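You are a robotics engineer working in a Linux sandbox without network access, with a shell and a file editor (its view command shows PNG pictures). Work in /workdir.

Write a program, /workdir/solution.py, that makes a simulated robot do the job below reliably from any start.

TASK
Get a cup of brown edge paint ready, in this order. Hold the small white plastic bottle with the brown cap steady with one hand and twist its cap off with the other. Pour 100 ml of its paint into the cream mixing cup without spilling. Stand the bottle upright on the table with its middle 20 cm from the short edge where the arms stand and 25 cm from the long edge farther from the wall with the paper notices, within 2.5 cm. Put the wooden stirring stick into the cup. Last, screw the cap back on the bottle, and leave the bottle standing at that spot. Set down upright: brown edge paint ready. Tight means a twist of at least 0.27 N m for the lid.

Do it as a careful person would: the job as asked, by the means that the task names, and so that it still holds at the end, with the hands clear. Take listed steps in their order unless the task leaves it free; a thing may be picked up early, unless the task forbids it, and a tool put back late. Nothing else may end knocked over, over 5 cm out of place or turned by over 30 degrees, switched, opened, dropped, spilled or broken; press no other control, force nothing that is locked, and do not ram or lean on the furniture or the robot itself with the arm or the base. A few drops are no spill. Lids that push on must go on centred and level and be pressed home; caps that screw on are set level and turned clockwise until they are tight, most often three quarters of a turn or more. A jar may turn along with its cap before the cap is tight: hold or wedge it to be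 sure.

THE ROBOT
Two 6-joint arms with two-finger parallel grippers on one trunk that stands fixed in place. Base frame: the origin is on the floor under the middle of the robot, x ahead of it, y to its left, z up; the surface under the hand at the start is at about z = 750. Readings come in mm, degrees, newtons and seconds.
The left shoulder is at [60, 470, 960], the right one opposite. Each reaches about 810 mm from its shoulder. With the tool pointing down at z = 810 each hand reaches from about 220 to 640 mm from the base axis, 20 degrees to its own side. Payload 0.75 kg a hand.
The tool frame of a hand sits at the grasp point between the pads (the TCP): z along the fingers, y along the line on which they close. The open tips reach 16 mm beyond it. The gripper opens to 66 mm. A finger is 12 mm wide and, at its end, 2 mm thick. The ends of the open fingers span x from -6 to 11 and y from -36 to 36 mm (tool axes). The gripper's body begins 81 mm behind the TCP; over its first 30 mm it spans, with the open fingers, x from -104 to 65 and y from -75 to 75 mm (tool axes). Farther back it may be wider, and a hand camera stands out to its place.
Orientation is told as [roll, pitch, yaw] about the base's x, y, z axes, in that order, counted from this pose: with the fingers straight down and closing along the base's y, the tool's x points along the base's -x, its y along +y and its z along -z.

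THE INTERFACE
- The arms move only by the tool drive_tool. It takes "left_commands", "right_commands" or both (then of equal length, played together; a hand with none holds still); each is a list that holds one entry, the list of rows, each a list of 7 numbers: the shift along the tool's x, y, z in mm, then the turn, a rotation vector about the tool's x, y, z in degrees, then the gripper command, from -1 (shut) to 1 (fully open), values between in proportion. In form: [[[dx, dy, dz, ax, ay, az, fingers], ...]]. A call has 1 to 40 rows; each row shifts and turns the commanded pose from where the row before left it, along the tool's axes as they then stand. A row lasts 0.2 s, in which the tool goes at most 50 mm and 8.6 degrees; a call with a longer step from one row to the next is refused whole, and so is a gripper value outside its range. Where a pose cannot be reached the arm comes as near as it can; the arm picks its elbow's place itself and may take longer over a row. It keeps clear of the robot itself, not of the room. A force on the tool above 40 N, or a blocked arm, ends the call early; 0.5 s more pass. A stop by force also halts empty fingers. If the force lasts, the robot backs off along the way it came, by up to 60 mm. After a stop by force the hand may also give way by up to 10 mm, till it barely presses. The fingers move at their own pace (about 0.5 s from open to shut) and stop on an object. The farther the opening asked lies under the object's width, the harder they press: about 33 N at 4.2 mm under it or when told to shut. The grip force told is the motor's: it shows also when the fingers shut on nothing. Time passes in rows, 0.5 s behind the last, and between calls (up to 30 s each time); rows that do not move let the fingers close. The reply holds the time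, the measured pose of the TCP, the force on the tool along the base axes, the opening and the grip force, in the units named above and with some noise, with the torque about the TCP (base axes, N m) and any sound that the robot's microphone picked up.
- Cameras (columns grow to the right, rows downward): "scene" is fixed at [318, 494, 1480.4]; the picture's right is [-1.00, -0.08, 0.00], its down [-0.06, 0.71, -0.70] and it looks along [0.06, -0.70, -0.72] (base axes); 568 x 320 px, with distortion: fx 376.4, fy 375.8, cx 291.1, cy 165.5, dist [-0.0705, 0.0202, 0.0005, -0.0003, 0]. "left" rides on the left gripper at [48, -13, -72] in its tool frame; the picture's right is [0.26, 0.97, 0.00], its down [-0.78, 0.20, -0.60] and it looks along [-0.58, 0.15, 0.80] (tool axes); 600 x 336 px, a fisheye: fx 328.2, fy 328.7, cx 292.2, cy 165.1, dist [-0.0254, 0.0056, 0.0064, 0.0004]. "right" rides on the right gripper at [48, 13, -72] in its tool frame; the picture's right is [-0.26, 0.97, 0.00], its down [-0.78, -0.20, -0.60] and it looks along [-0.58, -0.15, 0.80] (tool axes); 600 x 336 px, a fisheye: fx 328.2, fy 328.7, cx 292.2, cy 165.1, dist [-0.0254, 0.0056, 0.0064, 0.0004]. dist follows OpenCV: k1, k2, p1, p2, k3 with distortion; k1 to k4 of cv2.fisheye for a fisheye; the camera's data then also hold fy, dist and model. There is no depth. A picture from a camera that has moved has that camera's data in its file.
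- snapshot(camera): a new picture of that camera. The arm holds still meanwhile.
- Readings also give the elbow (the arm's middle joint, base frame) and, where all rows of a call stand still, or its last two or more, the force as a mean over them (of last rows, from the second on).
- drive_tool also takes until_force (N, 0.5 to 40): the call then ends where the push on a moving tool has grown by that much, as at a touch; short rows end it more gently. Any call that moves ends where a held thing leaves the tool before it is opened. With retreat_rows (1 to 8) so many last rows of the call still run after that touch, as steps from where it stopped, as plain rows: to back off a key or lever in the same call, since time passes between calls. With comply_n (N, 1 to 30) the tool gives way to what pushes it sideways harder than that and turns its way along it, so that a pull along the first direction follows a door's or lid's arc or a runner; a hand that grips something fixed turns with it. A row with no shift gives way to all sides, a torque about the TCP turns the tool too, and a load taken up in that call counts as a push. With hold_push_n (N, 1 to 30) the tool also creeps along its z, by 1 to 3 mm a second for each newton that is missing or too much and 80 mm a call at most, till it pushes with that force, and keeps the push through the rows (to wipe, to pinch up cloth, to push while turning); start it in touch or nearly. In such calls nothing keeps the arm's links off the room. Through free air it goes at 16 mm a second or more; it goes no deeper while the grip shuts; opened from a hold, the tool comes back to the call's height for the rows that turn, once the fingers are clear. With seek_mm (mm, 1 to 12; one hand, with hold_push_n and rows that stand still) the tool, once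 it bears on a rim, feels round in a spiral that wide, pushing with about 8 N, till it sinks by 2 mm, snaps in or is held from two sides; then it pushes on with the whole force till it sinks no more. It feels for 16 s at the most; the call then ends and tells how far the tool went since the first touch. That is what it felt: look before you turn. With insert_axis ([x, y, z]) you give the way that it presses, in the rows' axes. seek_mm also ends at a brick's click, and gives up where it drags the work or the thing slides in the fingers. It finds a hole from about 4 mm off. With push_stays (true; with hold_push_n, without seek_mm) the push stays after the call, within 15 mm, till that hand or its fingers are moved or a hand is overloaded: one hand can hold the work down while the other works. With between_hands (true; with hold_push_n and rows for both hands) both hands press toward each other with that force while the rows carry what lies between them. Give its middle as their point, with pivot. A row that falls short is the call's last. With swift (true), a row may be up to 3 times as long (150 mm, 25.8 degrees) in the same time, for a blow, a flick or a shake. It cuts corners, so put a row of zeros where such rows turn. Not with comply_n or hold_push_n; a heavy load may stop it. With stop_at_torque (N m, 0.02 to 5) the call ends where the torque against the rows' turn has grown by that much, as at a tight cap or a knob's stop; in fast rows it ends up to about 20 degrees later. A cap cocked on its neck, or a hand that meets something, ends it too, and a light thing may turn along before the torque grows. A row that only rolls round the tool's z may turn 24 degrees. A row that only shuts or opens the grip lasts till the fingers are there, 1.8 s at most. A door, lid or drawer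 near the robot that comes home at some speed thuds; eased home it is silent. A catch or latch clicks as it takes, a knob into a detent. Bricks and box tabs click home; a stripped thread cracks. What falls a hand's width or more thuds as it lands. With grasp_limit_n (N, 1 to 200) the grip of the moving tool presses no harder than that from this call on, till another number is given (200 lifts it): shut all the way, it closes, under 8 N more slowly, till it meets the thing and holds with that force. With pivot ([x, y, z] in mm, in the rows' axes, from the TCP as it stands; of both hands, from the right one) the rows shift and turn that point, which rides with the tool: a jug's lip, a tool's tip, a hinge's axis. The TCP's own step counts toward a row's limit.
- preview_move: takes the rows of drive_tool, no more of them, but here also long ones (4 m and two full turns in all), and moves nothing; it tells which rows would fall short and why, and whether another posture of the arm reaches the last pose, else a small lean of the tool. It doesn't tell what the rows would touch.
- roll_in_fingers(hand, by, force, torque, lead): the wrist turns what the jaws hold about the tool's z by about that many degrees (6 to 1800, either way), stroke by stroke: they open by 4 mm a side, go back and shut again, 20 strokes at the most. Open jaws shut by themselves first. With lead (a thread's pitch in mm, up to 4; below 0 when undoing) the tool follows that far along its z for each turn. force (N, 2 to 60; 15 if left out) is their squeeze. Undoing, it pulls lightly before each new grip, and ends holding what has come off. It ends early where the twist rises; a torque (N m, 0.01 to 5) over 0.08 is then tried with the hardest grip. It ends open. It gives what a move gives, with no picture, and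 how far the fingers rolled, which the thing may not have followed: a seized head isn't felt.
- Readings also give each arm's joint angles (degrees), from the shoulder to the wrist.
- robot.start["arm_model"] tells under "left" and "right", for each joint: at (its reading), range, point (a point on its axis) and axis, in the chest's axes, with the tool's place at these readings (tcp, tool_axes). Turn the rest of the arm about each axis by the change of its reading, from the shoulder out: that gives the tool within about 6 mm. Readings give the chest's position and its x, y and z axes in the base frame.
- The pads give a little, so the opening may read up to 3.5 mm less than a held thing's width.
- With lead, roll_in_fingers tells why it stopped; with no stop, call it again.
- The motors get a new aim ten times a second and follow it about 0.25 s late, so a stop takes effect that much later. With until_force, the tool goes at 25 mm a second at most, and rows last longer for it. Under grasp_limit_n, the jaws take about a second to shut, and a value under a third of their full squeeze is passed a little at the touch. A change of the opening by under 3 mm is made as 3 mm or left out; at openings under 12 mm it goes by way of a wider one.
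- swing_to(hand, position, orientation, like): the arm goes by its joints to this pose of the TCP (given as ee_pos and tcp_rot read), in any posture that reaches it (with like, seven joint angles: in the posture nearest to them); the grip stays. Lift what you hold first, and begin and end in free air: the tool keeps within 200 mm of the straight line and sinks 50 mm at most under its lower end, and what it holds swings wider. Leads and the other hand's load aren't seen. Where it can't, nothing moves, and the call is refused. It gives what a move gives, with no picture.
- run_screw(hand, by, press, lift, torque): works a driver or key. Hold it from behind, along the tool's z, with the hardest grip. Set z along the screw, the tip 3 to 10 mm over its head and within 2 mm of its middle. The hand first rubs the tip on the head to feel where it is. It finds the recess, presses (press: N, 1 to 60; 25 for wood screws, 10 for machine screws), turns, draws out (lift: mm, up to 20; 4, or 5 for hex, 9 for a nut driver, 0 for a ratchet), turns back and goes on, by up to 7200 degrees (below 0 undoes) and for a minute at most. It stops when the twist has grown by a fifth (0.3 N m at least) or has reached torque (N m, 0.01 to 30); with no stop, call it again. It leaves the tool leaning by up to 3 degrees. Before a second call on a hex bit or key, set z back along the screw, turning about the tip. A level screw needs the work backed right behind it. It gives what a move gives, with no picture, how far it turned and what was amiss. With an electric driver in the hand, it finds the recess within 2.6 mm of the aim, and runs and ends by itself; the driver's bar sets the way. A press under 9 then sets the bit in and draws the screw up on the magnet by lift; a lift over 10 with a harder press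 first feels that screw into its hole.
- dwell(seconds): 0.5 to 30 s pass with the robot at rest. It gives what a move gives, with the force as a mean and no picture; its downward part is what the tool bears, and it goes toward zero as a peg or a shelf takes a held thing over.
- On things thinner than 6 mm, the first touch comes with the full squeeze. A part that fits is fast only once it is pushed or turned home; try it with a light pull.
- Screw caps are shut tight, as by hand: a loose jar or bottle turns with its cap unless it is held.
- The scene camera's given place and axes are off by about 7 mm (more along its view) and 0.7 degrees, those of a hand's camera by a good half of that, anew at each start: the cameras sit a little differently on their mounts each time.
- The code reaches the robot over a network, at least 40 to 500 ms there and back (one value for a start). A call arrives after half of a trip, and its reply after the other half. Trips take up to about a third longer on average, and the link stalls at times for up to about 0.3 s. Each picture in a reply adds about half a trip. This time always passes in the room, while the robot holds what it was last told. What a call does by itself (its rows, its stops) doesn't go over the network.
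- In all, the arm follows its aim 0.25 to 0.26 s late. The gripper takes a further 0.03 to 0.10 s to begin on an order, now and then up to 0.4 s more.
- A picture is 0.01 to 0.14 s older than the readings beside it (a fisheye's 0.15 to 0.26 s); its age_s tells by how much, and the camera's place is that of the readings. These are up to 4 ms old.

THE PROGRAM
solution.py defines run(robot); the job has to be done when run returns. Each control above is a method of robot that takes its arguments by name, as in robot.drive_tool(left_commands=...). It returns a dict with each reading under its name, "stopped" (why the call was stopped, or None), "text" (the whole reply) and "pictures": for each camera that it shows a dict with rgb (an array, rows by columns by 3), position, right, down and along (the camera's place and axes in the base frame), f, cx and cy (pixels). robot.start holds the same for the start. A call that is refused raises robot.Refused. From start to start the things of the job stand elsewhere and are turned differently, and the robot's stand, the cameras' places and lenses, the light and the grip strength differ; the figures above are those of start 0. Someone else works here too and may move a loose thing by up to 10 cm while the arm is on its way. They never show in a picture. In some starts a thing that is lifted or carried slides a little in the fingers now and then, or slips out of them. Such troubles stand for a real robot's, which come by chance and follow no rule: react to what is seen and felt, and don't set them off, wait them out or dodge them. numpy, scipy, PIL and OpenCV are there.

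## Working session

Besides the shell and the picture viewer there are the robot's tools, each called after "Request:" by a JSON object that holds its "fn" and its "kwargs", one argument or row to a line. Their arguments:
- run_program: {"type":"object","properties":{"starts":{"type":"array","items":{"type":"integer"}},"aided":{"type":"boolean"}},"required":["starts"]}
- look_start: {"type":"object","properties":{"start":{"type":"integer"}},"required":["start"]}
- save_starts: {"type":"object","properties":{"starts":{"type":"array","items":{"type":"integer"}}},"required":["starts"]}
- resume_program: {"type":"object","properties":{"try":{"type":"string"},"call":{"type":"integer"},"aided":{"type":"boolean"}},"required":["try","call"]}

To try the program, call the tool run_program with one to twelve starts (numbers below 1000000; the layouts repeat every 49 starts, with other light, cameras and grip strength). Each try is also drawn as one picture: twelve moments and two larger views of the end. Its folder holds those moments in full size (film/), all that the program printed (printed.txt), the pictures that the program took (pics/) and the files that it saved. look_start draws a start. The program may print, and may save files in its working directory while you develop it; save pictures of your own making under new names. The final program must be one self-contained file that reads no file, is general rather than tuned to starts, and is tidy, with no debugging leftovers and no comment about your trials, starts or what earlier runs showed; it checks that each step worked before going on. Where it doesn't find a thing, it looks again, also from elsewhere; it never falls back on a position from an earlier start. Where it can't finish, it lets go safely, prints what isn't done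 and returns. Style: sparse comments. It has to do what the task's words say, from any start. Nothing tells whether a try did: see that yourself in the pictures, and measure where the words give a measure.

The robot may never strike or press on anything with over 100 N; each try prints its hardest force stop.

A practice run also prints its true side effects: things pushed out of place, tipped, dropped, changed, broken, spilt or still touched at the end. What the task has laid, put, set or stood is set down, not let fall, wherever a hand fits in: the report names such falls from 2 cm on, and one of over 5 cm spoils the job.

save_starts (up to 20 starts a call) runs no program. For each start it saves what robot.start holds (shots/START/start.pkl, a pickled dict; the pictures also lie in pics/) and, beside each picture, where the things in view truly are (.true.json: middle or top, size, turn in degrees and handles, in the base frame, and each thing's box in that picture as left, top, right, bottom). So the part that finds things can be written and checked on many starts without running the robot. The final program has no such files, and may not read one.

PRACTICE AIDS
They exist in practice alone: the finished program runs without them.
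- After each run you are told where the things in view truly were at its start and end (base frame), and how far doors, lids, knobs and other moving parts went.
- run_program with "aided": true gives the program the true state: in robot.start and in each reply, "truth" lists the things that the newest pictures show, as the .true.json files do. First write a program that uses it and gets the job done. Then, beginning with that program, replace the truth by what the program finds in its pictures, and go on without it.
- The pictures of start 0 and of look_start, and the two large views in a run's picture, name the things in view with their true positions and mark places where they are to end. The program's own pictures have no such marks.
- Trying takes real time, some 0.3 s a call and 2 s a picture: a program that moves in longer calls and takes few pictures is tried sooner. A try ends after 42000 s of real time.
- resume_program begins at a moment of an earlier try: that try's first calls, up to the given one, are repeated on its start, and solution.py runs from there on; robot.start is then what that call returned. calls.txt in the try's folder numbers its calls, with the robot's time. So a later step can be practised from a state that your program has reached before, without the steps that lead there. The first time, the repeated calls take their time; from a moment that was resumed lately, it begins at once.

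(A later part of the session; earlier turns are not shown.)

```bash
cd /workdir; sed -n 270,524p dev/steps.py
```

```text
        if not arm.holds:
            if self.capped and self.grasp_cost(self.mouth) > 48:
                self.carry_by_cap(self.work_spot())
            place = None if self.under_right(self.mouth) else self.work_spot()
            self.take_bottle()
        if not self.under_right(self.mouth) or self.bottle_lifted():
            self.carry(arm, self.work_spot() if place is None else place)

    def bottle_lifted(self):
        return norm(self.left.p + self.left.R @ self.left.mouth - self.mouth) > 15

    def roll(self, angle, step=8.0, **options):
        """Turn the right hand about its own axis, clockwise from above."""
        arm, rows = self.right, math.ceil(abs(angle) / step)
        arm.goal = arm.goal + [0, 0, 0, 0, 0, angle]
        return arm.play(arm.cmd + np.outer(np.arange(1, rows + 1) / rows, [0, 0, 0, 0, 0, angle]), **options)

    def shift_grip(self, angle):
        arm = self.right
        arm.relax()
        arm.grip(CAP_GAPE, rows=2)
        self.check(arm, self.roll(angle))
        arm.grip(0)

    def pull_cap(self):
        """Lift the cap, unless the bottle follows it."""
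        arm, p, level = self.right, self.right.p, self.left.p[2]
        for lift in (10, 18, 26):
            stopped = arm.go(p + lift * UP, speed=4, free=False)
            note("pulled", arm.p - p, self.left.p[2] - level)  #D
            if stopped or self.left.p[2] > level + 2.5:
                break
            if arm.p[2] > p[2] + 11 and arm.width > 28:
                arm.holds, self.capped = "cap", False
                return True
        arm.go(p, speed=4, free=False)
        return False

    def unscrew(self):
        arm = self.right
        for _ in range(4):
            note("cap width", arm.width)  #D
            if not 28 < arm.width < 36:
                raise Stuck("the cap is not between the fingers")
            stopped = self.roll(-166 - arm.goal[5])
            arm.relax()
            if not stopped and self.pull_cap():
                return
            self.shift_grip(160 - arm.goal[5])
        raise Stuck("the cap does not come off")

    def uncap(self):
        arm = self.right
        self.hold_bottle()
        if self.capped:
            self.reach_cap((0,), 160)
            arm.grip(0)
            arm.holds, arm.up, arm.load = "thread", UP @ arm.R, np.array([[*(self.mouth + CAP_SEAT * UP - arm.p) @ arm.R, 19]])
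            self.unscrew()
            self.back_off(arm, 40)
            if not self.sight_bottle(arm, 10):
                raise Stuck("the bottle does not look open")

    def pour_pose(self, R, tilt, high):
        """The left hand's pose with the bottle, upright at R, tilted to the hand's left and its lip so high over the cup."""
        ahead = unit(R[:, 2] * [1, 1, 0])
        out, turn = np.cross(UP, ahead), rot(-tilt * ahead)
        lip = self.cup + np.interp(tilt, [0, 30, 45, 55, 70], [-85, -55, -32, -12, 2]) * out - 6 * ahead + high * UP
        return lip - 13 * turn @ out - turn @ R @ self.left.mouth, turn @ R

    def pour_heights(self, R):
        """For each tilt, the lowest height of the lip at which bottle and hand stay clear of the cup."""
        balls, heights = np.vstack([hand_balls(self.left.width, 1), self.left.load]), []
        for tilt in TILTS:
            high, margin = np.interp(tilt, [0, 60, 90], [90, 40, 16]), np.interp(tilt, [45, 62], [15, 9])
            while post_gap(placed(balls, *self.pour_pose(R, tilt, high)), self.cup, 35) < margin:
                high += 2
            heights.append(high)
        return np.maximum.accumulate(heights[::-1])[::-1]

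    def plan_pour(self):
        """The way to the cup, the pose for pouring, and a posture from which the right hand sees the paint rise."""
        left, right = self.left, self.right
        level, ways, mask = self.upright(left), [], self.field(right)
        heights = self.pour_heights(level)
        for turn in range(-100, 101, 5):
            R = rz(turn) @ level
            poses = [self.pour_pose(R, *at) for at in zip(TILTS, heights)]
            carries = [(*carry, None) for carry in self.carries(left, poses[0][0] + R @ left.mouth, turn)]
            carry = self.rank(left, carries, start=left.goal, touching=("arm", "table"))
            pour = carry and self.rank(left, [(0.05 * abs(turn), poses, None)], start=carry[1][-1], touching=("arm", "table", "cup"))
            if pour:
                ways.append((carry[0] + pour[0], carry[1], pour[1], R))
        for _, carry, pour, R in sorted(ways, key=lambda way: way[0])[::3]:
            sweep = np.vstack([left.balls(q) for q in carry[::3] + pour[::2]])
            watch = self.rank(right, self.pour_views(mask, pour[-4]), need=18, other=sweep)
            if watch:
                note("pour way", heights.round(), round(_), round(watch[0]), round(self.last_gap), watch[2], pour[-4].round(), watch[1][0].round())  #D
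                return carry, R, watch[1][0]
        raise Stuck("there is no way to pour and watch")

    def pour_views(self, mask, q):
        left, right = self.left, self.right
        (p, R), balls = left.fk(q), left.balls(q)
        for azimuth, (distance, rise) in itertools.product(range(165, 360, 15), ((210, 59), (250, 59), (300, 58), (340, 52), (400, 50))):
            eye = self.cup + distance * rz(azimuth) @ ry(-rise)[:, 0]
            cup = Lathe(self.cup, UP, eye)
            line, rim = cup.arc(30, -47, 1.9, 4.4, 15)[0], cup_outline(cup)[0][::3]
            neck = bottle_outline(Lathe(p + R @ left.mouth, R @ left.up, eye), False)[0][:50:3]
            P = np.vstack([line, rim, neck])
            clear = np.r_[in_sight(eye, P[:-len(neck)], balls), in_sight(eye, neck, balls[:-len(left.load)])]
            weight = np.r_[np.full(len(line), 5), np.full(len(rim) + len(neck), 2)]
            if clear[:len(line)].sum() < 11:
                continue
            for at, turned in self.viewpoints(right, self.cup, [distance], [rise], [azimuth], ((-0.33, -0.3), (-0.6, -0.3))):
                seen = clear & mask.sees((P - at) @ turned)
                yield weight @ ~seen + 0.15 * (distance - 210), [(at, turned)], (azimuth, distance, int(weight @ ~seen))

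    def watch(self, rim):
        """From the right hand: the cup, the bottle's mouth if it shows, and the millilitres in the cup if they do."""
        left, view = self.left, self.look("right")
        mouth, axis = rim[0] + left.p + left.R @ left.mouth - self.cup, between(UP, rim[1]) @ left.R @ left.up
        found = find_bottle(view, grid(mouth, [18, 18, 9], 3), 3, False, axis)
        if found and found.share > 0.6:
            # The height is better known from the arm than from the apparent size.
            ray = found[0] - view.eye
            mouth, axis = found[0] + 0.6 * ray * (mouth[2] - found[0][2]) / ray[2], found[1]
        else:
            found = None
        view.hide_balls(bottle_balls(mouth, axis) + [0, 0, 0, 1])
        x, _, share, _ = fit(view, lambda x: cup_outline(Lathe(x[:3], lean(rim[1], x[3:]), view.eye)), [*rim[0], 0, 0], [3, 3, 1, 0.3, 0.3], (4, 2, 2))
        level = paint_level(view, x[:3], lean(rim[1], x[3:])) if share > 0.55 else None
        note("watch", view.rgb.shape[0] * 0, (x[:3] - rim[0]).round(1), round(share, 2), found and found.share, np.array(paint_level.last))  #D
        return found and between(rim[1], UP) @ (mouth - x[:3]), level and millilitres(level)

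    def bring_to_cup(self):
        """Place the right hand to watch the cup, and carry the bottle next to it."""
        self.cup_moved()
        for _ in range(4):
            if self.left.span(self.cup) > POUR_SPAN + 5 - 15 * self.setbacks:
                self.make_room(POUR_SPAN - 15 * self.setbacks)
            carry, R, q = self.plan_pour()
            self.travel(self.right, q)
            self.right.relax()
            view, aimed = self.look("right"), self.cup
            view.hide_balls(self.left.balls())
            rim = self.spot_cup(view, self.cup, 130)
            note("rim", rim and (rim[0], np.degrees(rim[1][:2]), self.cup, rim.share))  #D
            if not rim:
                self.find_again("cup", self.right)
            elif norm(self.cup - aimed) < 10:
                self.check(self.left, self.left.follow(carry, speed=16, turn=4))
                self.bottle_slid()
                return R, rim
        raise Stuck("the cup does not stay in sight")

    def tilt_to(self, R, tilt, **how):
        arm, heights = self.left, self.pour_heights(R)
        now = math.degrees(math.acos(min(1, (arm.fk(arm.goal)[1] @ arm.up)[2])))
        poses = [self.pour_pose(R, t, np.interp(t, TILTS, heights)) for t in np.linspace(now, tilt, int(abs(tilt - now) / 5) + 2)[1:]]
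        path = next(arm.traces(poses, arm.goal), None)
        self.check(arm, arm.follow(path, **how) if path else "out of reach")

    def approach_cup(self, R, rim):
        """Tilt the bottle till its lip is over the cup, short of pouring; gives the tilt and the millilitres in the cup."""
        arm = self.left
        for tilt in (30, 45, 52):
            self.tilt_to(R, tilt, speed=12, turn=4)
            if self.bottle_slid():
                self.tilt_to(R, tilt, speed=8, turn=4)
            arm.settle(2.0)
            offset, poured = self.watch(rim)
            if offset is not None:
                note("cup from lip", arm.p + arm.R @ arm.mouth - offset - self.cup)  #D
                self.cup = arm.p + arm.R @ arm.mouth - offset
        if poured is None:
            raise Stuck("the inside of the cup is not in sight")
        return tilt, poured

    def dose(self, R, rim, tilt, poured):
        """Tilt on as the paint rises, till nearly enough has run; gives the tilt and the millilitres last seen."""
        arm, blind = self.left, 0
        history = [(arm.reply["clock"], poured)]
        while True:
            earlier = history[max(0, len(history) - 3)]
            flow = (poured - earlier[1]) / max(history[-1][0] - earlier[0], 1)
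            note("pour", arm.reply["clock"], round(tilt, 1), round(poured, 1), round(flow, 1))  #D
            if poured + 0.7 * flow + 2 >= DOSE or blind > 1 or (tilt >= TILTS[-1] and flow < 0.2) or len(history) > 150:
                return tilt, poured
            # The paint is thick: what it has yet to give at this tilt is some seconds' flow.
            more = np.clip(0.45 * (DOSE - poured - 2.5 * flow), 2, 11)
            tilt = min(tilt + 3, np.interp(more - np.interp(tilt, *HELD_ML), -HELD_ML[1], HELD_ML[0]))
            self.tilt_to(R, tilt, speed=12, turn=4)
            offset, seen = self.watch(rim)
            if offset is not None:
                self.cup[:2] += 0.4 * np.clip(arm.p + arm.R @ arm.mouth - offset - self.cup, -6, 6)[:2]
            blind = blind + 1 if seen is None else 0
            poured = max(poured - 2, seen or 0)
            history.append((arm.reply["clock"], poured))

    def pour(self):
        if not self.left.holds:
            self.take_bottle()
        R, rim = self.bring_to_cup()
        try:
            tilt, poured = self.approach_cup(R, rim)
            for _ in range(4):
                tilt, poured = self.dose(R, rim, tilt, poured)
                self.tilt_to(R, max(tilt - 22, 50), speed=25, turn=8)
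                self.left.call("dwell", seconds=3)
                seen = [ml for ml in (self.watch(rim)[1] for _ in range(3)) if ml is not None]
                note("poured", seen)  #D
                if not seen:
                    raise Stuck("the paint in the cup is not in sight")
                poured = np.median(seen)
                if poured > DOSE - 4 or tilt >= TILTS[-1]:
                    break
                tilt -= 3
                self.tilt_to(R, tilt, speed=12, turn=4)
        finally:
            self.tilt_to(R, 0, speed=14, turn=4)
        self.poured = poured
        self.bottle_slid()
        if abs(poured - DOSE) > 10:
            self.faults.append(f"the cup holds about {poured:.0f} ml instead of {DOSE:.0f}")

    def off_spot(self):
        return norm((self.mouth - self.spot())[:2])

    def set_down(self, place):
        """Stand the bottle at place with the left hand, let go and see where it stands."""
        arm = self.left
        if norm((self.mouth - place)[:2]) > 9 or self.bottle_lifted():
            self.carry(arm, place)
        else:
            self.press_down(arm, 6, 30)
        self.let_go(arm)
        if not self.sight_bottle(arm, 36):
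            self.find_again("bottle", arm)
        note("spot", place, self.mouth)  #D

    def stand_bottle(self):
        self.park(self.right)
        self.cup_moved()
        if self.hindrance(self.cup) > 150:
            if self.left.holds:
                self.set_down(self.work_spot())
            self.make_room(math.inf)
        for allowed in (13, 13, 16, 20):
            if not self.left.holds:
                if self.off_spot() < allowed:
                    return
                self.take_bottle()
            self.set_down(self.spot())
        raise Stuck("the bottle does not stay at its spot")
```

```bash
cd /workdir; cat dev/finish.py
```

```text
    def stick_grasps(self, stick):
        for end, roll, slant in itertools.product((0, 180), (0, 180), (0, 15, 30, 45)):
            R = aim(stick[2] + end, 90 - slant, roll)
            tip = np.r_[stick[:2], TABLE] - STICK_GRIP * rz(stick[2] + end)[:, 0] - R @ [-2 if roll else 8, 0, 16.5]
            yield 0.3 * abs(slant - 25) + 0.15 * roll, [(tip + high * UP, R) for high in (90, 60, 30, 0, -6)], (end, roll, slant)

    def stick_grasp(self, arm, stick):
        return self.rank(arm, self.stick_grasps(stick), need=6, width=32, load=NOTHING, touching=("table", "arm"))

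    def rakes(self, takers):
        """Ways to draw the stick sideways with both fingertips, to where one of those arms can take it."""
        for side, length in itertools.product((90, -90), (25, 40, 60, 80, 110)):
            out = rz(self.stick[2] + side)[:, 0]
            after = np.r_[(self.stick - length * out)[:2], self.stick[2]]
            points, grasp = stick_outline(after)[0], next(filter(None, (self.stick_grasp(arm, after) for arm in takers)), None)
            free = min(np.linalg.norm((points - thing)[:, :2], axis=1).min() for thing in (self.cup, self.mouth)) > 42
            overhang = 1 - self.on_table(points, 0, 600).mean()
            for lean, roll in itertools.product((5, 12, 20, 28, 36), (0, 180)) if grasp and free and overhang < 0.38 else ():
                R = aim(self.stick[2] + side, 90 - lean, roll)
                tip = np.r_[self.stick[:2], TABLE] - R @ [-2 if roll else 8, 0, 16.5]
                places = [(20, 70), (20, 10), (20, -4), (8 - length, -4), (14 - length, 20), (14 - length, 70)]
                yield grasp[0] + 0.2 * length + 0.3 * lean + 60 * overhang, [(tip + far * out + high * UP, R) for far, high in places], out * (length + 12)

    def rake(self, arm, path, draw):
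        arm.grip(60)
        self.travel(arm, path[0])
        self.check(arm, arm.go(*arm.fk(path[1]), speed=10, settle=1.0))
        if self.press_down(arm, 13, 28):
            self.check(arm, arm.go(arm.p - draw - 1.5 * UP, least=0.4, speed=4, free=False))
            note("raked", arm.p, arm.force)  #D
            arm.relax()
        self.check(arm, arm.go(arm.p + 6 * unit(draw) + 70 * UP, least=0.4, speed=8, free=False))

    def sight_stick(self, arm, reach):
        heading = self.stick[2]
        found = self.spot_stick(self.look(arm.name), self.stick, reach + 100)
        self.stick[2] = heading + wrap(2 * (self.stick[2] - heading)) / 2
        note("stick", found, self.stick, np.array(find_stick.share))  #D
        return found

    def pinch_stick(self, arm, path, way):
        """Go down round the stick's end, grip and lift; tells whether the hand has it."""
        aimed = self.stick.copy()
        note("pinch", arm.name, way)  #D
        arm.grip(32)
        self.travel(arm, path[0])
        if not self.sight_stick(arm, 110) or norm(self.stick - aimed) > 25:
            return False
        for stage, high in ((2, 0), (3, 10)):
            p, R = next(poses for _, poses, tag in self.stick_grasps(self.stick) if tag == way)[stage]
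            self.check(arm, arm.go(p + high * UP, R, speed=10, settle=1.0))
            if stage == 2 and (not self.sight_stick(arm, 20) or norm(self.stick - aimed) > 35):
                break
        else:
            if self.press_down(arm, 13, 28):
                self.check(arm, arm.go(arm.p - 1.5 * UP, least=0, speed=4, free=False))
                arm.grip(0)
                note("stick width", arm.width, arm.force, arm.p - p)  #D
                along = rz(self.stick[2] + way[0])[:, 0]
                arm.tip, arm.along = (np.array([*self.stick[:2], arm.p[2] - p[2] + TABLE + 2]) + 75 * along - arm.p) @ arm.R, along @ arm.R
                arm.up = UP @ arm.R
                if 9 < arm.width < 17 and not arm.go(arm.fk(arm.goal)[0] + 70 * UP, speed=8, free=False) and arm.width > 9:
                    arm.holds, arm.load = "stick", chain(arm.tip - 7 * arm.along, arm.tip - 143 * arm.along, [8] * 10)
                    return True
        arm.grip(32)
        self.check(arm, arm.go([*arm.p[:2], TABLE + 110], least=0.4, speed=12, free=False))
        return False

    def lay_down(self, arm, cost=lambda p, R: 0):
        """Put the stick or the cap on a free part of the table."""
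        places = [place for place in self.free_places(self.spot())[::7] if norm((place - self.mouth)[:2]) > 110]
        poses = [(place, rz(turn) @ self.upright(arm)) for place in places for turn in range(0, 360, 45)]
        choices = [(cost(p, R), [(p + high * UP, R) for high in (100, 35, 10)], None)
                   for p, R in poses if self.on_table(placed(arm.load, p, R)[:, :3], 20, 330).all()]
        path, _ = self.plan(arm, choices, "a free place", need=5, width=66, touching=("table",))
        self.travel(arm, path[0])
        self.check(arm, arm.follow(path[1:2], speed=10))
        if not self.press_down(arm, 12, 45):
            raise Stuck(f"the {arm.holds} does not come to rest on the table")
        if arm.holds == "cap":
            self.cap = arm.p + arm.R @ arm.load[0, :3]
        self.let_go(arm)

    def lay_cap_aside(self):
        things = np.vstack([self.cup, self.mouth, self.spot(), self.spot() + 110 * unit(self.left.shoulder - self.spot())])

        def crowding(p, _):
            gaps = np.linalg.norm((things - p)[:, :2], axis=1)
            return (np.maximum(0, 170 - gaps) ** 2).sum() / 60 + (0 if self.stick is None else max(0, 130 - norm((p - self.stick)[:2])))

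        self.lay_down(self.right, crowding)

    def fetch_stick(self):
        """With the right hand, move the stick to where the left one can take it."""
        arm = self.right

        def awkward(p, R):
            grasp = self.stick_grasp(self.left, [*(p + R @ (arm.tip - 75 * arm.along))[:2], bearing(R @ arm.along)])
            return grasp[0] if grasp else 500

        if arm.holds == "cap":
            self.lay_cap_aside()
        grasp = not arm.holds and self.stick_grasp(arm, self.stick)
        if arm.holds or grasp and self.pinch_stick(arm, *grasp[1:]):
            self.lay_down(arm, awkward)
        elif not grasp:
            self.rake(arm, *self.plan(arm, self.rakes([self.left, arm]), "the stick", need=5, width=60, touching=("table",)))

    def take_stick(self):
        """End with the stick in the left hand, beyond whose reach it is first raked or fetched nearer."""
        left, right = self.left, self.right
        for _ in range(8):
            note("stick", self.stick)  #D
            grasp = not right.holds == "stick" and self.stick_grasp(left, self.stick)
            rake = not grasp and right.holds == "cap" and self.rank(left, self.rakes([left]), need=5, width=60, touching=("table",))
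            if grasp and self.pinch_stick(left, *grasp[1:]):
                return
            if rake:
                self.rake(left, *rake[1:])
            elif not grasp:
                self.fetch_stick()
            self.find_again("stick", left if grasp or rake else right)
        raise Stuck("the stick could not be picked up")

    def insertions(self):
        arm = self.left
        for azimuth, slope, spin in itertools.product(range(0, 360, 30), (8, 16), range(0, 360, 15)):
            out = rz(azimuth)[:, 0]
            down = rz(azimuth) @ ry(slope) @ -UP
            R = rot(spin * down) @ between(arm.along, down)
            tip = self.cup - slope / 2 * out - (CUP - CUP_FLOOR - 5) * UP
            nearness = out @ unit((self.mouth - self.cup) * [1, 1, 0]) + out @ unit((self.left.shoulder - self.mouth) * [1, 1, 0]) / 2
            poses = [(tip - R @ arm.tip + high * UP, R) for high in (125, 80, 40, 0)]
            yield 8 * nearness - 0.3 * slope + 12, poses, (R, tip - self.cup, out)

    def over_cup(self):
        """Hold the stick over the cup, once that is seen to stand where it was aimed at."""
        arm = self.left
        self.cup_moved()
        for _ in range(4):
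            path, way = self.plan(arm, self.insertions(), "the cup", need=5, load=arm.load[-3:])
            self.travel(arm, path[0])
            moved = self.cup_moved()
            if moved is None:
                poses = self.viewpoints(self.right, self.cup, (260, 330), (35, 50), range(180, 360, 20), ((-0.33, -0.3),))
                moved = self.cup_moved(self.peer(self.right, poses, cup_outline(Lathe(self.cup, UP, self.right.shoulder))[0][::3]))
                self.park(self.right)
            if not moved:
                return way
        raise Stuck("the cup does not stay in its place")

    def dip_stick(self):
        arm = self.left
        R, tip, out = self.over_cup()
        self.look("left")  #D
        self.check(arm, arm.go(self.cup + tip - R @ arm.tip + 105 * UP, R, speed=8, settle=2.0))
        self.check(arm, arm.go(self.cup + tip - R @ arm.tip, speed=8))
        self.look("left")  #D
        arm.relax()
        arm.grip(24, rows=3)
        arm.grip(50, rows=3)
        arm.holds, arm.load, self.handle = None, NOTHING, self.cup + 40 * out + 36 * UP
        p = arm.fk(arm.goal)[0]
        self.check(arm, arm.go(p - 35 * R[:, 2], least=0.6, speed=6))
        self.check(arm, arm.go(p - 50 * R[:, 2] + 50 * UP, least=0, speed=12))
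        arm.grip(66)

    def sight_handle(self, view):
        cup = find_cup(view, grid(self.cup, [32, 32, 8 * view.fisheye], 4), 4)
        top = cup and find_handle(view, cup.place)
        note("handle", cup and cup.place, top, cup and find_handle.score)  #D
        if top is not None:
            self.handle = self.cup + top - cup.place
        return top is not None

    def put_stick_in(self):
        arm = self.left
        if not arm.holds:
            self.park(arm)
            if self.right.holds == "stick" or self.scan(self.spot_stick, arm):
                self.handle = None
                self.take_stick()
        if arm.holds:
            self.dip_stick()
        if not self.sight_handle(self.look("left")) and not self.scan(self.sight_handle, arm):
            raise Stuck("the stick is not seen in the cup")

    def pinch_cap(self):
        """Take the cap from the table; tells whether the hand has it."""
        arm, aimed = self.right, self.cap
        path, R = self.plan(arm, self.cap_grasps(self.cap + 3 * UP, (0, 15, 30)), "the cap", need=5, touching=("table", "cap"))
        self.travel(arm, path[0])
        for reach, high in ((130, 40), (20, 18), (10, 18), (10, 18)):
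            if not self.spot_cap(self.look("right"), self.cap, reach) or norm((self.cap - aimed)[:2]) > 20:
                break
            self.check(arm, arm.go(self.cap + high * UP - CAP_DEPTH * R[:, 2], R, speed=8, settle=0.7))
        else:
            if self.press_down(arm, 17, 32):
                self.check(arm, arm.go(arm.p - 1.5 * UP, least=0, speed=4, free=False))
                arm.grip(0)
                arm.up, arm.load = UP @ arm.R, np.array([[0, 0, CAP_DEPTH, 19]])
                if arm.width > 28 and not arm.go(arm.p + 70 * UP, speed=8, free=False):
                    arm.holds, self.cap = "cap", None
                    return True
        arm.grip(66)
        self.check(arm, arm.go([*arm.p[:2], TABLE + 110], least=0.4, speed=12, free=False))
        return False

    def take_cap(self):
        """End with the cap square in the right hand; from afar it is taken aslant and first laid down nearer."""
        arm = self.right
        if self.left.holds:
            self.set_down(self.mouth)
        self.park(self.left)
        arm.grip(66)
        for _ in range(5):
            self.find_again("cap", arm)
            if self.pinch_cap():
                if arm.up[2] < -0.99:
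                    return self.park(arm)
                self.lay_cap_aside()
        raise Stuck("the cap could not be picked up")

    def held_cap(self):
        arm, view = self.right, self.own_view(self.right)
        if arm.width < 28:
            raise Stuck("the cap has slipped out of the hand")
        hide_hand(view, arm, np.zeros(3), np.eye(3), but_cap=True)
        return find_held_cap(view)

    def cap_askew(self):
        """Measure how the cap lies in the right hand, and tell whether it has slid or tipped there."""
        arm, found = self.right, self.held_cap()
        note("cap in hand", found and (found.place, np.degrees(-found.axis[0]), found.share), arm.load[0, :3])  #D
        if found:
            arm.load[0, :3], arm.up = found.place, found.axis if abs(found.axis[0]) > 0.045 else -UP
        return abs(arm.load[0, 0]) > OFF_CENTRE or arm.load[0, 2] > CAP_DEPTH + 6 or abs(arm.up[0]) > 0.07

    def cap_opening(self):
        return self.right.load[0, :3] - 8 * self.right.up

    def cap_offset(self):
        """Where the held cap's opening is, from the bottle's mouth."""
        return self.right.p + self.right.R @ self.cap_opening() - self.mouth

    def cap_pose(self, R, axis, tilt, aside, high, along=0):
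        """The right hand's pose with the cap tilted about axis, its opening so far toward its low side and so high over the mouth."""
        R = rot(tilt * axis) @ R @ between(self.right.up, -UP)
        return self.mouth + aside * np.cross(axis, UP) + high * UP + along * axis - R @ self.cap_opening(), R

    def hooks(self):
        for cost, _, R in self.cap_grasps(self.mouth + CAP_SEAT * UP, (0,), -140):
            for axis in (R[:, 0], -R[:, 0]):
                poses = [self.cap_pose(R, axis, *at) for at in ((0, 0, 60), (HOOK, 2.5, 22), (HOOK, -5, -6), (0, 0, -15))]
                yield cost - 10 * np.cross(axis, UP) @ self.left.R[:, 2], poses, (R, axis)

    def seat_cap(self, way):
        """Hook the tilted cap's low side over the neck, then level it; tells whether it sank on and stayed put in the fingers."""
        arm = self.right
        if not self.sight_bottle(arm, 36):
            raise Stuck("the bottle's mouth is not in sight")
        self.check(arm, arm.go(*self.cap_pose(*way, HOOK, 2.5, 22), speed=8, settle=1.0))
        self.sight_bottle(arm, 6)
        self.check(arm, arm.go(*self.cap_pose(*way, HOOK, 2.5, 8), speed=4, settle=0.7))
        for at in ((HOOK, 2.5, -3), (HOOK, -2, -4.5, 2.5), (HOOK, -3.5, -5.5, -2.5), (HOOK, -5, -6), (0, -4, -7.5), (0, 0, -14)):
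            self.check(arm, arm.go(*self.cap_pose(*way, *at), speed=2, turn=1.5, free=False))
            note("hook", self.cap_offset(), arm.force.round())  #D
        found = self.held_cap()
        note("seated", found and (found.place, np.degrees(-found.axis[0])))  #D
        return self.cap_offset()[2] < -4.5 and not (found and norm(found.axis - arm.up) > 0.25)

    def centre_on_cap(self):
        """Grip the seated cap anew, so that the wrist turns it about its own axis."""
        arm, left = self.right, self.left
        arm.relax()
        on_bottle = (arm.p + arm.R @ arm.load[0, :3] - left.p) @ left.R
        arm.grip(CAP_GAPE, rows=2)
        cap = left.p + left.R @ on_bottle
        self.look("right")  #D
        self.check(arm, arm.go(cap + CAP_DEPTH * UP, between(arm.R[:, 2], -UP) @ arm.R, speed=4, settle=0.7))
        self.look("right")  #D
        arm.relax()
        arm.grip(0)
        arm.load[0, :3], arm.up = (cap - arm.p) @ arm.R * [1, 0, 1], -UP
        self.check(arm, arm.go(arm.p - (self.cap_offset()[2] + 14) * UP, speed=2, free=False))
        note("centred", arm.load[0, :3], arm.width, self.cap_offset(), arm.force.round())  #D
        self.look("right")  #D

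    def tighten(self):
        """Turn the cap till it resists firmly; tells whether it went far enough for that to mean tight."""
        arm, turned, slack, twists, seat = self.right, 0, 3, [0], self.cap_offset()
        while turned < 700 and twists[-1] < TWIST and sum(twist > 0.25 for twist in twists) < 30:
            before = arm.q[5]
            if before > 160:
                arm.relax()
                if self.pull_cap():
                    return False
                self.shift_grip(-150)
                continue
            if slack < 3:
                self.roll(np.clip((TWIST + 0.06 - arm.twist) / WRIST_SPRING, 0.6, 3))
                slack = slack + 1 if abs(arm.twist) < 0.13 else 0
            elif self.roll(min(168 - before, 50), 5 if turned < 180 else 1.5, stop_at_torque=0.12):
                slack = 0
            turned += arm.q[5] - before
            twists.append(arm.twist)
            note("twist", turned, arm.twist, self.cap_offset(), arm.reply.get("sound"))  #D
            # A cap that only lies on the rim wanders off as it turns.
            if norm((self.cap_offset() - seat)[:2]) > 8:
                return False
        self.look("right")  #D
        print(f"[{turned:.0f}]", end=" ")  #D
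        self.tightness = max(twists)
        return turned > 180 and self.tightness > 0.34

    def screw_cap(self):
        arm, regrips = self.right, 0
        for _ in range(8):
            if arm.holds == "cap" and regrips < REGRIPS and self.cap_askew():
                regrips += 1
                self.lay_cap_aside()
            if not arm.holds and not self.capped:
                self.take_cap()
            self.uncap()
            path, way = self.plan(arm, self.hooks(), "the bottle's mouth", touching=("bottle", "arm"))
            self.travel(arm, path[0])
            if self.cap_askew() and regrips < REGRIPS:
                continue
            if self.seat_cap(way):
                arm.holds = "thread"
                if abs(arm.load[0, 0]) > OFF_CENTRE or abs(arm.up[0]) > 0.07:
                    self.centre_on_cap()
                if self.tighten():
                    self.capped = True
                    return
                if arm.holds == "thread":
                    self.unscrew()
            arm.relax()
            self.check(arm, arm.go(arm.p + 45 * UP, speed=6, free=False))
        raise Stuck("the cap does not take the thread")

    def leave(self):
        left, right = self.left, self.right
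        if right.holds:
            self.let_go(right)
        self.park(right)
        if left.holds:
            self.set_down(self.spot())
        self.park(left)
        for allowed in (12, 15, 20):
            if self.off_spot() < allowed:
                return
            self.carry_by_cap(self.spot())
        raise Stuck("the bottle does not stay at its spot")

    def recover(self):
        """See what the hands still hold, and draw them back unless that is the bottle."""
        left, right, lost = self.left, self.right, []
        at_mouth = self.mouth is not None and norm(right.p - self.mouth) < 40
        for arm in (right, left):
            arm.relax()
            if arm.width < (28 if arm.holds in ("cap", "thread") else 6):
                lost.append(arm.holds)
                arm.holds, arm.load = None, NOTHING
        if right.holds == "bottle":
            self.press_down(right, 3, 150)
            self.bottle_put(right.p + right.R @ right.mouth)
            self.let_go(right)
        if right.holds == "thread" and not (left.holds and self.pull_cap()):
            self.capped = True
            self.let_go(right)
        for arm in (right, left):
            if arm.holds == "bottle":
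                continue
            if not arm.holds and arm.fingers < -0.9:
                arm.grip(min(66, arm.width + 20))
            if platform_gap(arm.balls()) < 25:
                arm.go(arm.p + [25, 0, 12], least=0, speed=6, free=False)
            if arm.holds and arm.p[2] < TABLE + 220:
                arm.go(arm.p + 110 * UP, least=0, speed=10, free=False)
            elif arm.p[2] < TABLE + 220:
                self.back_off(arm, 60)
            self.park(arm)
            if not arm.holds:
                arm.grip(66)
        if "bottle" in lost:
            self.seek("bottle", left)
        if "cap" in lost or "thread" in lost:
            self.capped = not self.scan(self.spot_cap, right) and at_mouth

    def attempt(self, step):
        for self.setbacks in range(4):
            try:
                if self.setbacks:
                    self.recover()
                step()
                return True
            except Exception as trouble:
                print(f"{step.__name__}: {trouble}")
                note("TROUBLE", traceback.format_exc()[-700:])  #D
        return False

    def give_up(self):
        with contextlib.suppress(Stuck):
            self.recover()
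        if self.left.holds == "bottle":
            self.set_down(self.work_spot() if self.bottle_lifted() and self.hindrance(self.cup) > 150 else self.spot())
        for arm in self.arms.values():
            if arm.holds:
                self.lay_down(arm)
            self.park(arm)


def run(robot):
    job = Job(robot)
    steps = {job.survey: "find the bottle, the cup and the spot", job.make_room: "clear the way to the spot",
             job.uncap: "twist the cap off", job.pour: "pour 100 ml into the cup", job.stand_bottle: "stand the bottle at its spot",
             job.put_stick_in: "put the stick into the cup", job.screw_cap: "screw the cap back on", job.leave: "leave the bottle at its spot"}
    undone = list(itertools.dropwhile(job.attempt, steps))
    if undone:
        job.attempt(job.give_up)
    for fault in job.faults + [steps[step] for step in undone]:
        print("Not done:", fault)
    if not undone and not job.faults:
        print(f"Brown edge paint ready: {job.poured:.0f} ml in the cup, the cap turned to {job.tightness:.2f} N m, "
              f"the bottle {job.off_spot():.0f} mm from its spot.")
```

```bash
cd /workdir; cat dev/wrap.py; cat dev/build.sh; ls runs/060_start39220 | head; ls runs/056_start4925 | head; grep -n "^.*cap \[" runs/060_start39220/notes.txt | head -12
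```

```text
import pickle,glob,traceback,time
np.set_printoptions(precision=2,suppress=True,linewidth=200)
RESUME=None
class Log:
    def __init__(s,robot,n=0):
        s.r=robot; s.Refused=robot.Refused; s.start=robot.start; s.n=n; s.log={}; s.clock=0; s.truth={}; s.keep('start',{},robot.start)
    def keep(s,name,k,o):
        s.log[s.n]=(name,k,{**o,'pictures':{c:{a:b for a,b in p.items() if a!='rgb'} for c,p in o.get('pictures',{}).items()}})
        s.clock=o.get('clock',s.clock)
        for t in o.get('truth',[]): s.truth[t['name']]=t
    def __getattr__(s,name):
        def g(**k):
            s.n+=1; o=getattr(s.r,name)(**k); s.keep(name,k,o)
            if o.get('stopped'): note('STOPPED',name,o['stopped'])
            if o.get('sound'): note('SOUND',o['sound'])
            if name=='snapshot' and o.get('truth'):
                NOTES.append('      '+k['camera']+' truth '+' '.join(f"{t['name'].split()[-1]}{[round(v) for v in t['centre']]}/{round(t.get('tilt',0))}" for t in o['truth'] if t['name'] in('brown paint bottle','lid','mixing cup','stirring stick')))
            return o
        return g
NOTES=[]; LOG=None; MARKS={}
def note(*a): NOTES.append(f'#{LOG.n} {LOG.clock:.0f}s '+' '.join(str(round(float(x),2)) if isinstance(x,(float,np.floating)) else str(x) for x in a).replace('array',''))
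def state(j): return pickle.dumps(({k:(v.__dict__ if k=='known' else v) for k,v in j.__dict__.items() if k not in('robot','left','right','arms')},[{k:v for k,v in a.__dict__.items() if k not in('robot','other','reply')} for a in(j.left,j.right)],LOG.n))
_init,_attempt,_run=Job.__init__,Job.attempt,run
def init(job,robot):
    if not RESUME: return _init(job,robot)
    d,arms,LOG.n=pickle.loads(pickle.load(open(f'/workdir/runs/{RESUME[0]}/marks.pkl','rb'))[RESUME[1]])
    job.cap=None; job.cup_shifted=np.zeros(3); job.__dict__.update(d); job.known=Estimate(); job.known.__dict__.update(d['known']); job.robot=LOG; job.left,job.right=Arm.__new__(Arm),Arm.__new__(Arm); job.arms=dict(left=job.left,right=job.right)
    for a,o,s in zip((job.left,job.right),(job.right,job.left),arms): a.__dict__.update(s); a.robot=LOG; a.other=o; a.reply={'clock':0,'stopped':None}
    pics=pickle.load(open(f'/workdir/runs/{RESUME[0]}/log.pkl','rb'))[0][2]['pictures']
    LOG.start={**robot.start,'pictures':{c:{**p,'rgb':np.zeros((320,568,3) if c=='scene' else (336,600,3),np.uint8)} for c,p in pics.items()}}
def attempt(job,step):
    name=step.__name__
    if RESUME and not MARKS and name!=RESUME[-1]: return True
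    MARKS[name]=state(job); note('=====',name); print(name,LOG.n,end='; ')
    return _attempt(job,step)
Job.__init__,Job.attempt=init,attempt
def run(robot):
    global LOG
    LOG=Log(robot); t0=time.process_time()
    try: _run(LOG)
    finally:
        note('cpu',time.process_time()-t0)
        pickle.dump(LOG.log,open('log.pkl','wb')); pickle.dump(MARKS,open('marks.pkl','wb')); open('notes.txt','w').write('\n'.join(NOTES)+'\n')
cd /workdir; cat dev/{motion,body,vision,shapes,plan,job,steps,finish,wrap}.py > solution.py
[ -n "$1" ] && sed -i "s/^RESUME=None/RESUME=('$1','$2','${3:-$2}')/" solution.py
python -c "import ast;ast.parse(open('solution.py').read())"
calls.txt
film
film.png
log.pkl
marks.pkl
notes.txt
pics
printed.txt
solution.py
calls.txt
film
film.png
log.pkl
marks.pkl
notes.txt
pics
printed.txt
solution.py
78:#36 83s cap [ 545.7  -111.49  927.5 ] [ 0.35 -1.6  -0.38] [35.58 44.65 46.99 -0.21 75.56  2.28] [ 0.05  0.17 -0.3  -0.6   0.49  0.02] [-0.15 -1.46 -0.55  1.15 -0.04 -0.33] [[ 0.1  -0.31 -0.24 -0.55 -0.39 -0.09]
91:#46 93s cap [563.12 -98.17 899.88] [ 0.44 -2.01 -1.18] [35.56 52.34 37.97 -0.11 76.68  2.22] [-0.01 -0.1   0.39 -0.51 -0.11 -0.09] [-0.22 -2.57 -0.24  1.06  0.1  -0.07] [[ 0.1   0.27 -0.15 -0.55 -0.11 -0.09]
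104:#56 103s cap [563.43 -97.88 899.54] [ 0.78 -2.14 -2.92] [35.55 52.6  37.88 -0.16 76.52  2.43] [-0.02 -0.    0.53 -0.57 -0.35  0.09] [ 0.08 -0.1  -1.38  1.12  0.8  -0.42] [[-0.08  0.05 -0.15 -0.55 -0.45 -0.09]
117:#66 112s cap [563.64 -97.82 900.45] [-0.9  -1.5  -4.48] [35.65 52.79 37.49 -0.04 77.11  2.4 ] [ 0.09  0.2   0.38 -0.49  0.03  0.05] [-0.04 -2.9  -0.23  1.04 -0.03 -0.13] [[ 0.02  0.26 -0.21 -0.55 -0.3  -0.09]
130:#76 122s cap [563.83 -98.14 899.67] [ 0.58 -1.09 -1.22] [35.64 52.66 37.35 -0.28 76.89  2.54] [ 0.12  0.09  0.04 -0.76 -0.02  0.21] [-0.14 -0.12 -0.89  1.31  0.32 -0.12] [[ 0.02  0.09 -0.15 -0.55 -0.34  0.05]
143:#86 131s cap [563.57 -97.89 899.66] [ 0.44 -1.65 -1.73] [35.6  52.61 37.52 -0.14 76.86  2.37] [ 0.05  0.06  0.17 -0.62 -0.01 -0.02] [-0.01 -0.16 -1.02  1.17  0.35  0.17] [[-0.01  0.07 -0.15 -0.55 -0.28 -0.17]
156:#96 140s cap [563.86 -98.08 899.61] [ 0.43 -1.44 -3.38] [35.53 52.99 37.08  0.04 77.11  2.46] [ 0.01  0.39 -0.18 -0.45  0.21  0.08] [ 0.04 -0.47 -0.64  1.    0.07 -0.12] [[-0.04  0.06 -0.15 -0.55 -0.15 -0.17]
174:#108 154s cap [ 546.58 -111.11  927.06] [ 0.51 -1.6  -1.76] [35.51 44.7  47.2  -0.06 75.19  2.47] [ 0.03  0.11  0.09 -0.58  0.05  0.06] [-0.43 -2.81  0.22  1.13 -0.05 -0.01] [[ 0.04 -0.05 -0.25 -0.55 -0.13 -0.09]
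187:#118 165s cap [563.84 -97.8  899.51] [ 1.1  -1.8   0.36] [35.54 52.67 37.1  -0.16 77.12  2.41] [ 0.01  0.02 -0.12 -0.66  0.17 -0.05] [-0.25 -2.72  0.95  1.21 -0.95 -0.08] [[ 0.04  0.2  -0.91 -0.55  0.31 -0.09]
200:#128 174s cap [563.52 -97.67 899.76] [ 1.11 -2.51 -0.73] [35.53 52.72 37.13 -0.15 77.25  2.4 ] [-0.04  0.15 -0.19 -0.65  0.32 -0.11] [-0.21 -2.74 -0.66  1.2  -0.04 -0.12] [[ 0.04  0.33 -0.15 -0.55 -0.23 -0.09]
213:#138 184s cap [563.81 -97.91 899.64] [ 1.07 -1.4  -1.79] [35.52 52.89 37.04  0.06 77.05  2.34] [-0.02  0.28 -0.22 -0.47  0.13 -0.14] [-0.21 -2.98  0.37  1.02 -0.13 -0.07] [[ 0.04  0.22 -0.3  -0.55 -0.21 -0.09]
225:#147 193s cap [564.12 -97.95 899.47] [ 1.04 -0.8  -0.64] [35.58 52.58 37.53 -0.1  76.48  2.54] [ 0.08 -0.13  0.42 -0.63 -0.49  0.07] [-0.12 -2.57 -0.3   1.18  0.13 -0.43] [[ 0.01  0.22 -0.3  -0.55 -0.21 -0.29]
```

```bash
cd /workdir; cat dev/body.py; ls runs/*/log.pkl | wc -l; ls runs/*/log.pkl | tail -40
```

```text
BODY_BALLS = 25


def hand_balls(width, side):
    """Balls (x, y, z, radius) that cover a gripper, in its tool frame."""
    finger = [(3, 2, 11, 5.5), (3, 4.5, 1, 8.5), *[(3 + s * x, y, z, r) for s in (1, -1) for x, y, z, r in
                                                    ((5, 8, -12, 9), (10, 12, -26, 11), (16, 17, -44, 14), (14, 19, -62, 14))]]
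    body = [*[(0, y, -87, 23) for y in (-58, -32, 0, 32, 58)], (0, 0, -105, 35), (-85, 0, -108, 33), (-50, 0, -112, 20),
            (54, -13 * side, -80, 16), (0, 0, -145, 32), (0, 0, -190, 32)]
    return np.array(body + [(x, s * (width / 2 + y), z, r) for s in (1, -1) for x, y, z, r in finger], float)


def placed(balls, p, R):
    return np.c_[balls[:, :3] @ R.T + p, balls[:, 3]]


def chain(a, b, radii):
    return np.c_[np.linspace(a, b, len(radii)), radii]


def bottle_balls(mouth, axis):
    depths, radii = np.array([[7, 22, 50, 68, 88, 108, 128], [17, 19, 29, 30, 30, 30, 31]])
    return np.c_[mouth - np.outer(depths, axis), radii]


def post_gap(balls, top, radius):
    out, above = np.linalg.norm(balls[:, :2] - top[:2], axis=1) - radius, balls[:, 2] - top[2]
    return (np.hypot(np.maximum(out, 0), np.maximum(above, 0)) + np.minimum(np.maximum(out, above), 0) - balls[:, 3]).min()


def platform_gap(balls):
    outside = np.maximum(np.maximum(PLATFORM[0] - balls[:, :3], balls[:, :3] - PLATFORM[1]), 0)
    return (np.linalg.norm(outside, axis=1) - balls[:, 3]).min()


def ball_gap(a, b):
    return (np.linalg.norm(a[:, None, :3] - b[:, :3], axis=-1) - a[:, 3:] - b[:, 3]).min()


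def in_sight(eye, P, balls):
    rays, centres = P - eye, balls[:, :3] - eye
    share = np.clip(rays @ centres.T / (rays * rays).sum(1)[:, None], 0, 1)
    return (np.linalg.norm(share[..., None] * rays[:, None] - centres, axis=-1) > balls[:, 3]).all(1)
89
runs/030_start6073/log.pkl
runs/030_start7011/log.pkl
runs/030_start8029/log.pkl
runs/030_start9056/log.pkl
runs/032_start4909/log.pkl
runs/032_start4912/log.pkl
runs/032_start4915/log.pkl
runs/032_start4925/log.pkl
runs/032_start4928/log.pkl
runs/032_start4933/log.pkl
runs/032_start4936/log.pkl
runs/032_start4944/log.pkl
runs/033_start4936/log.pkl
runs/034_start9805/log.pkl
runs/034_start9806/log.pkl
runs/034_start9808/log.pkl
runs/034_start9809/log.pkl
runs/034_start9810/log.pkl
runs/034_start9811/log.pkl
runs/034_start9814/log.pkl
runs/034_start9816/log.pkl
runs/034_start9818/log.pkl
runs/034_start9822/log.pkl
runs/036_start19601/log.pkl
runs/036_start19626/log.pkl
runs/036_start19627/log.pkl
runs/036_start19629/log.pkl
runs/037_start19601/log.pkl
runs/039_start19632/log.pkl
runs/045_start19632/log.pkl
runs/049_start24513/log.pkl
runs/049_start24515/log.pkl
runs/049_start24536/log.pkl
runs/049_start24548/log.pkl
runs/052_start34324/log.pkl
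runs/056_start24536/log.pkl
runs/056_start34324/log.pkl
runs/056_start4925/log.pkl
runs/056_start9814/log.pkl
runs/060_start39220/log.pkl
```

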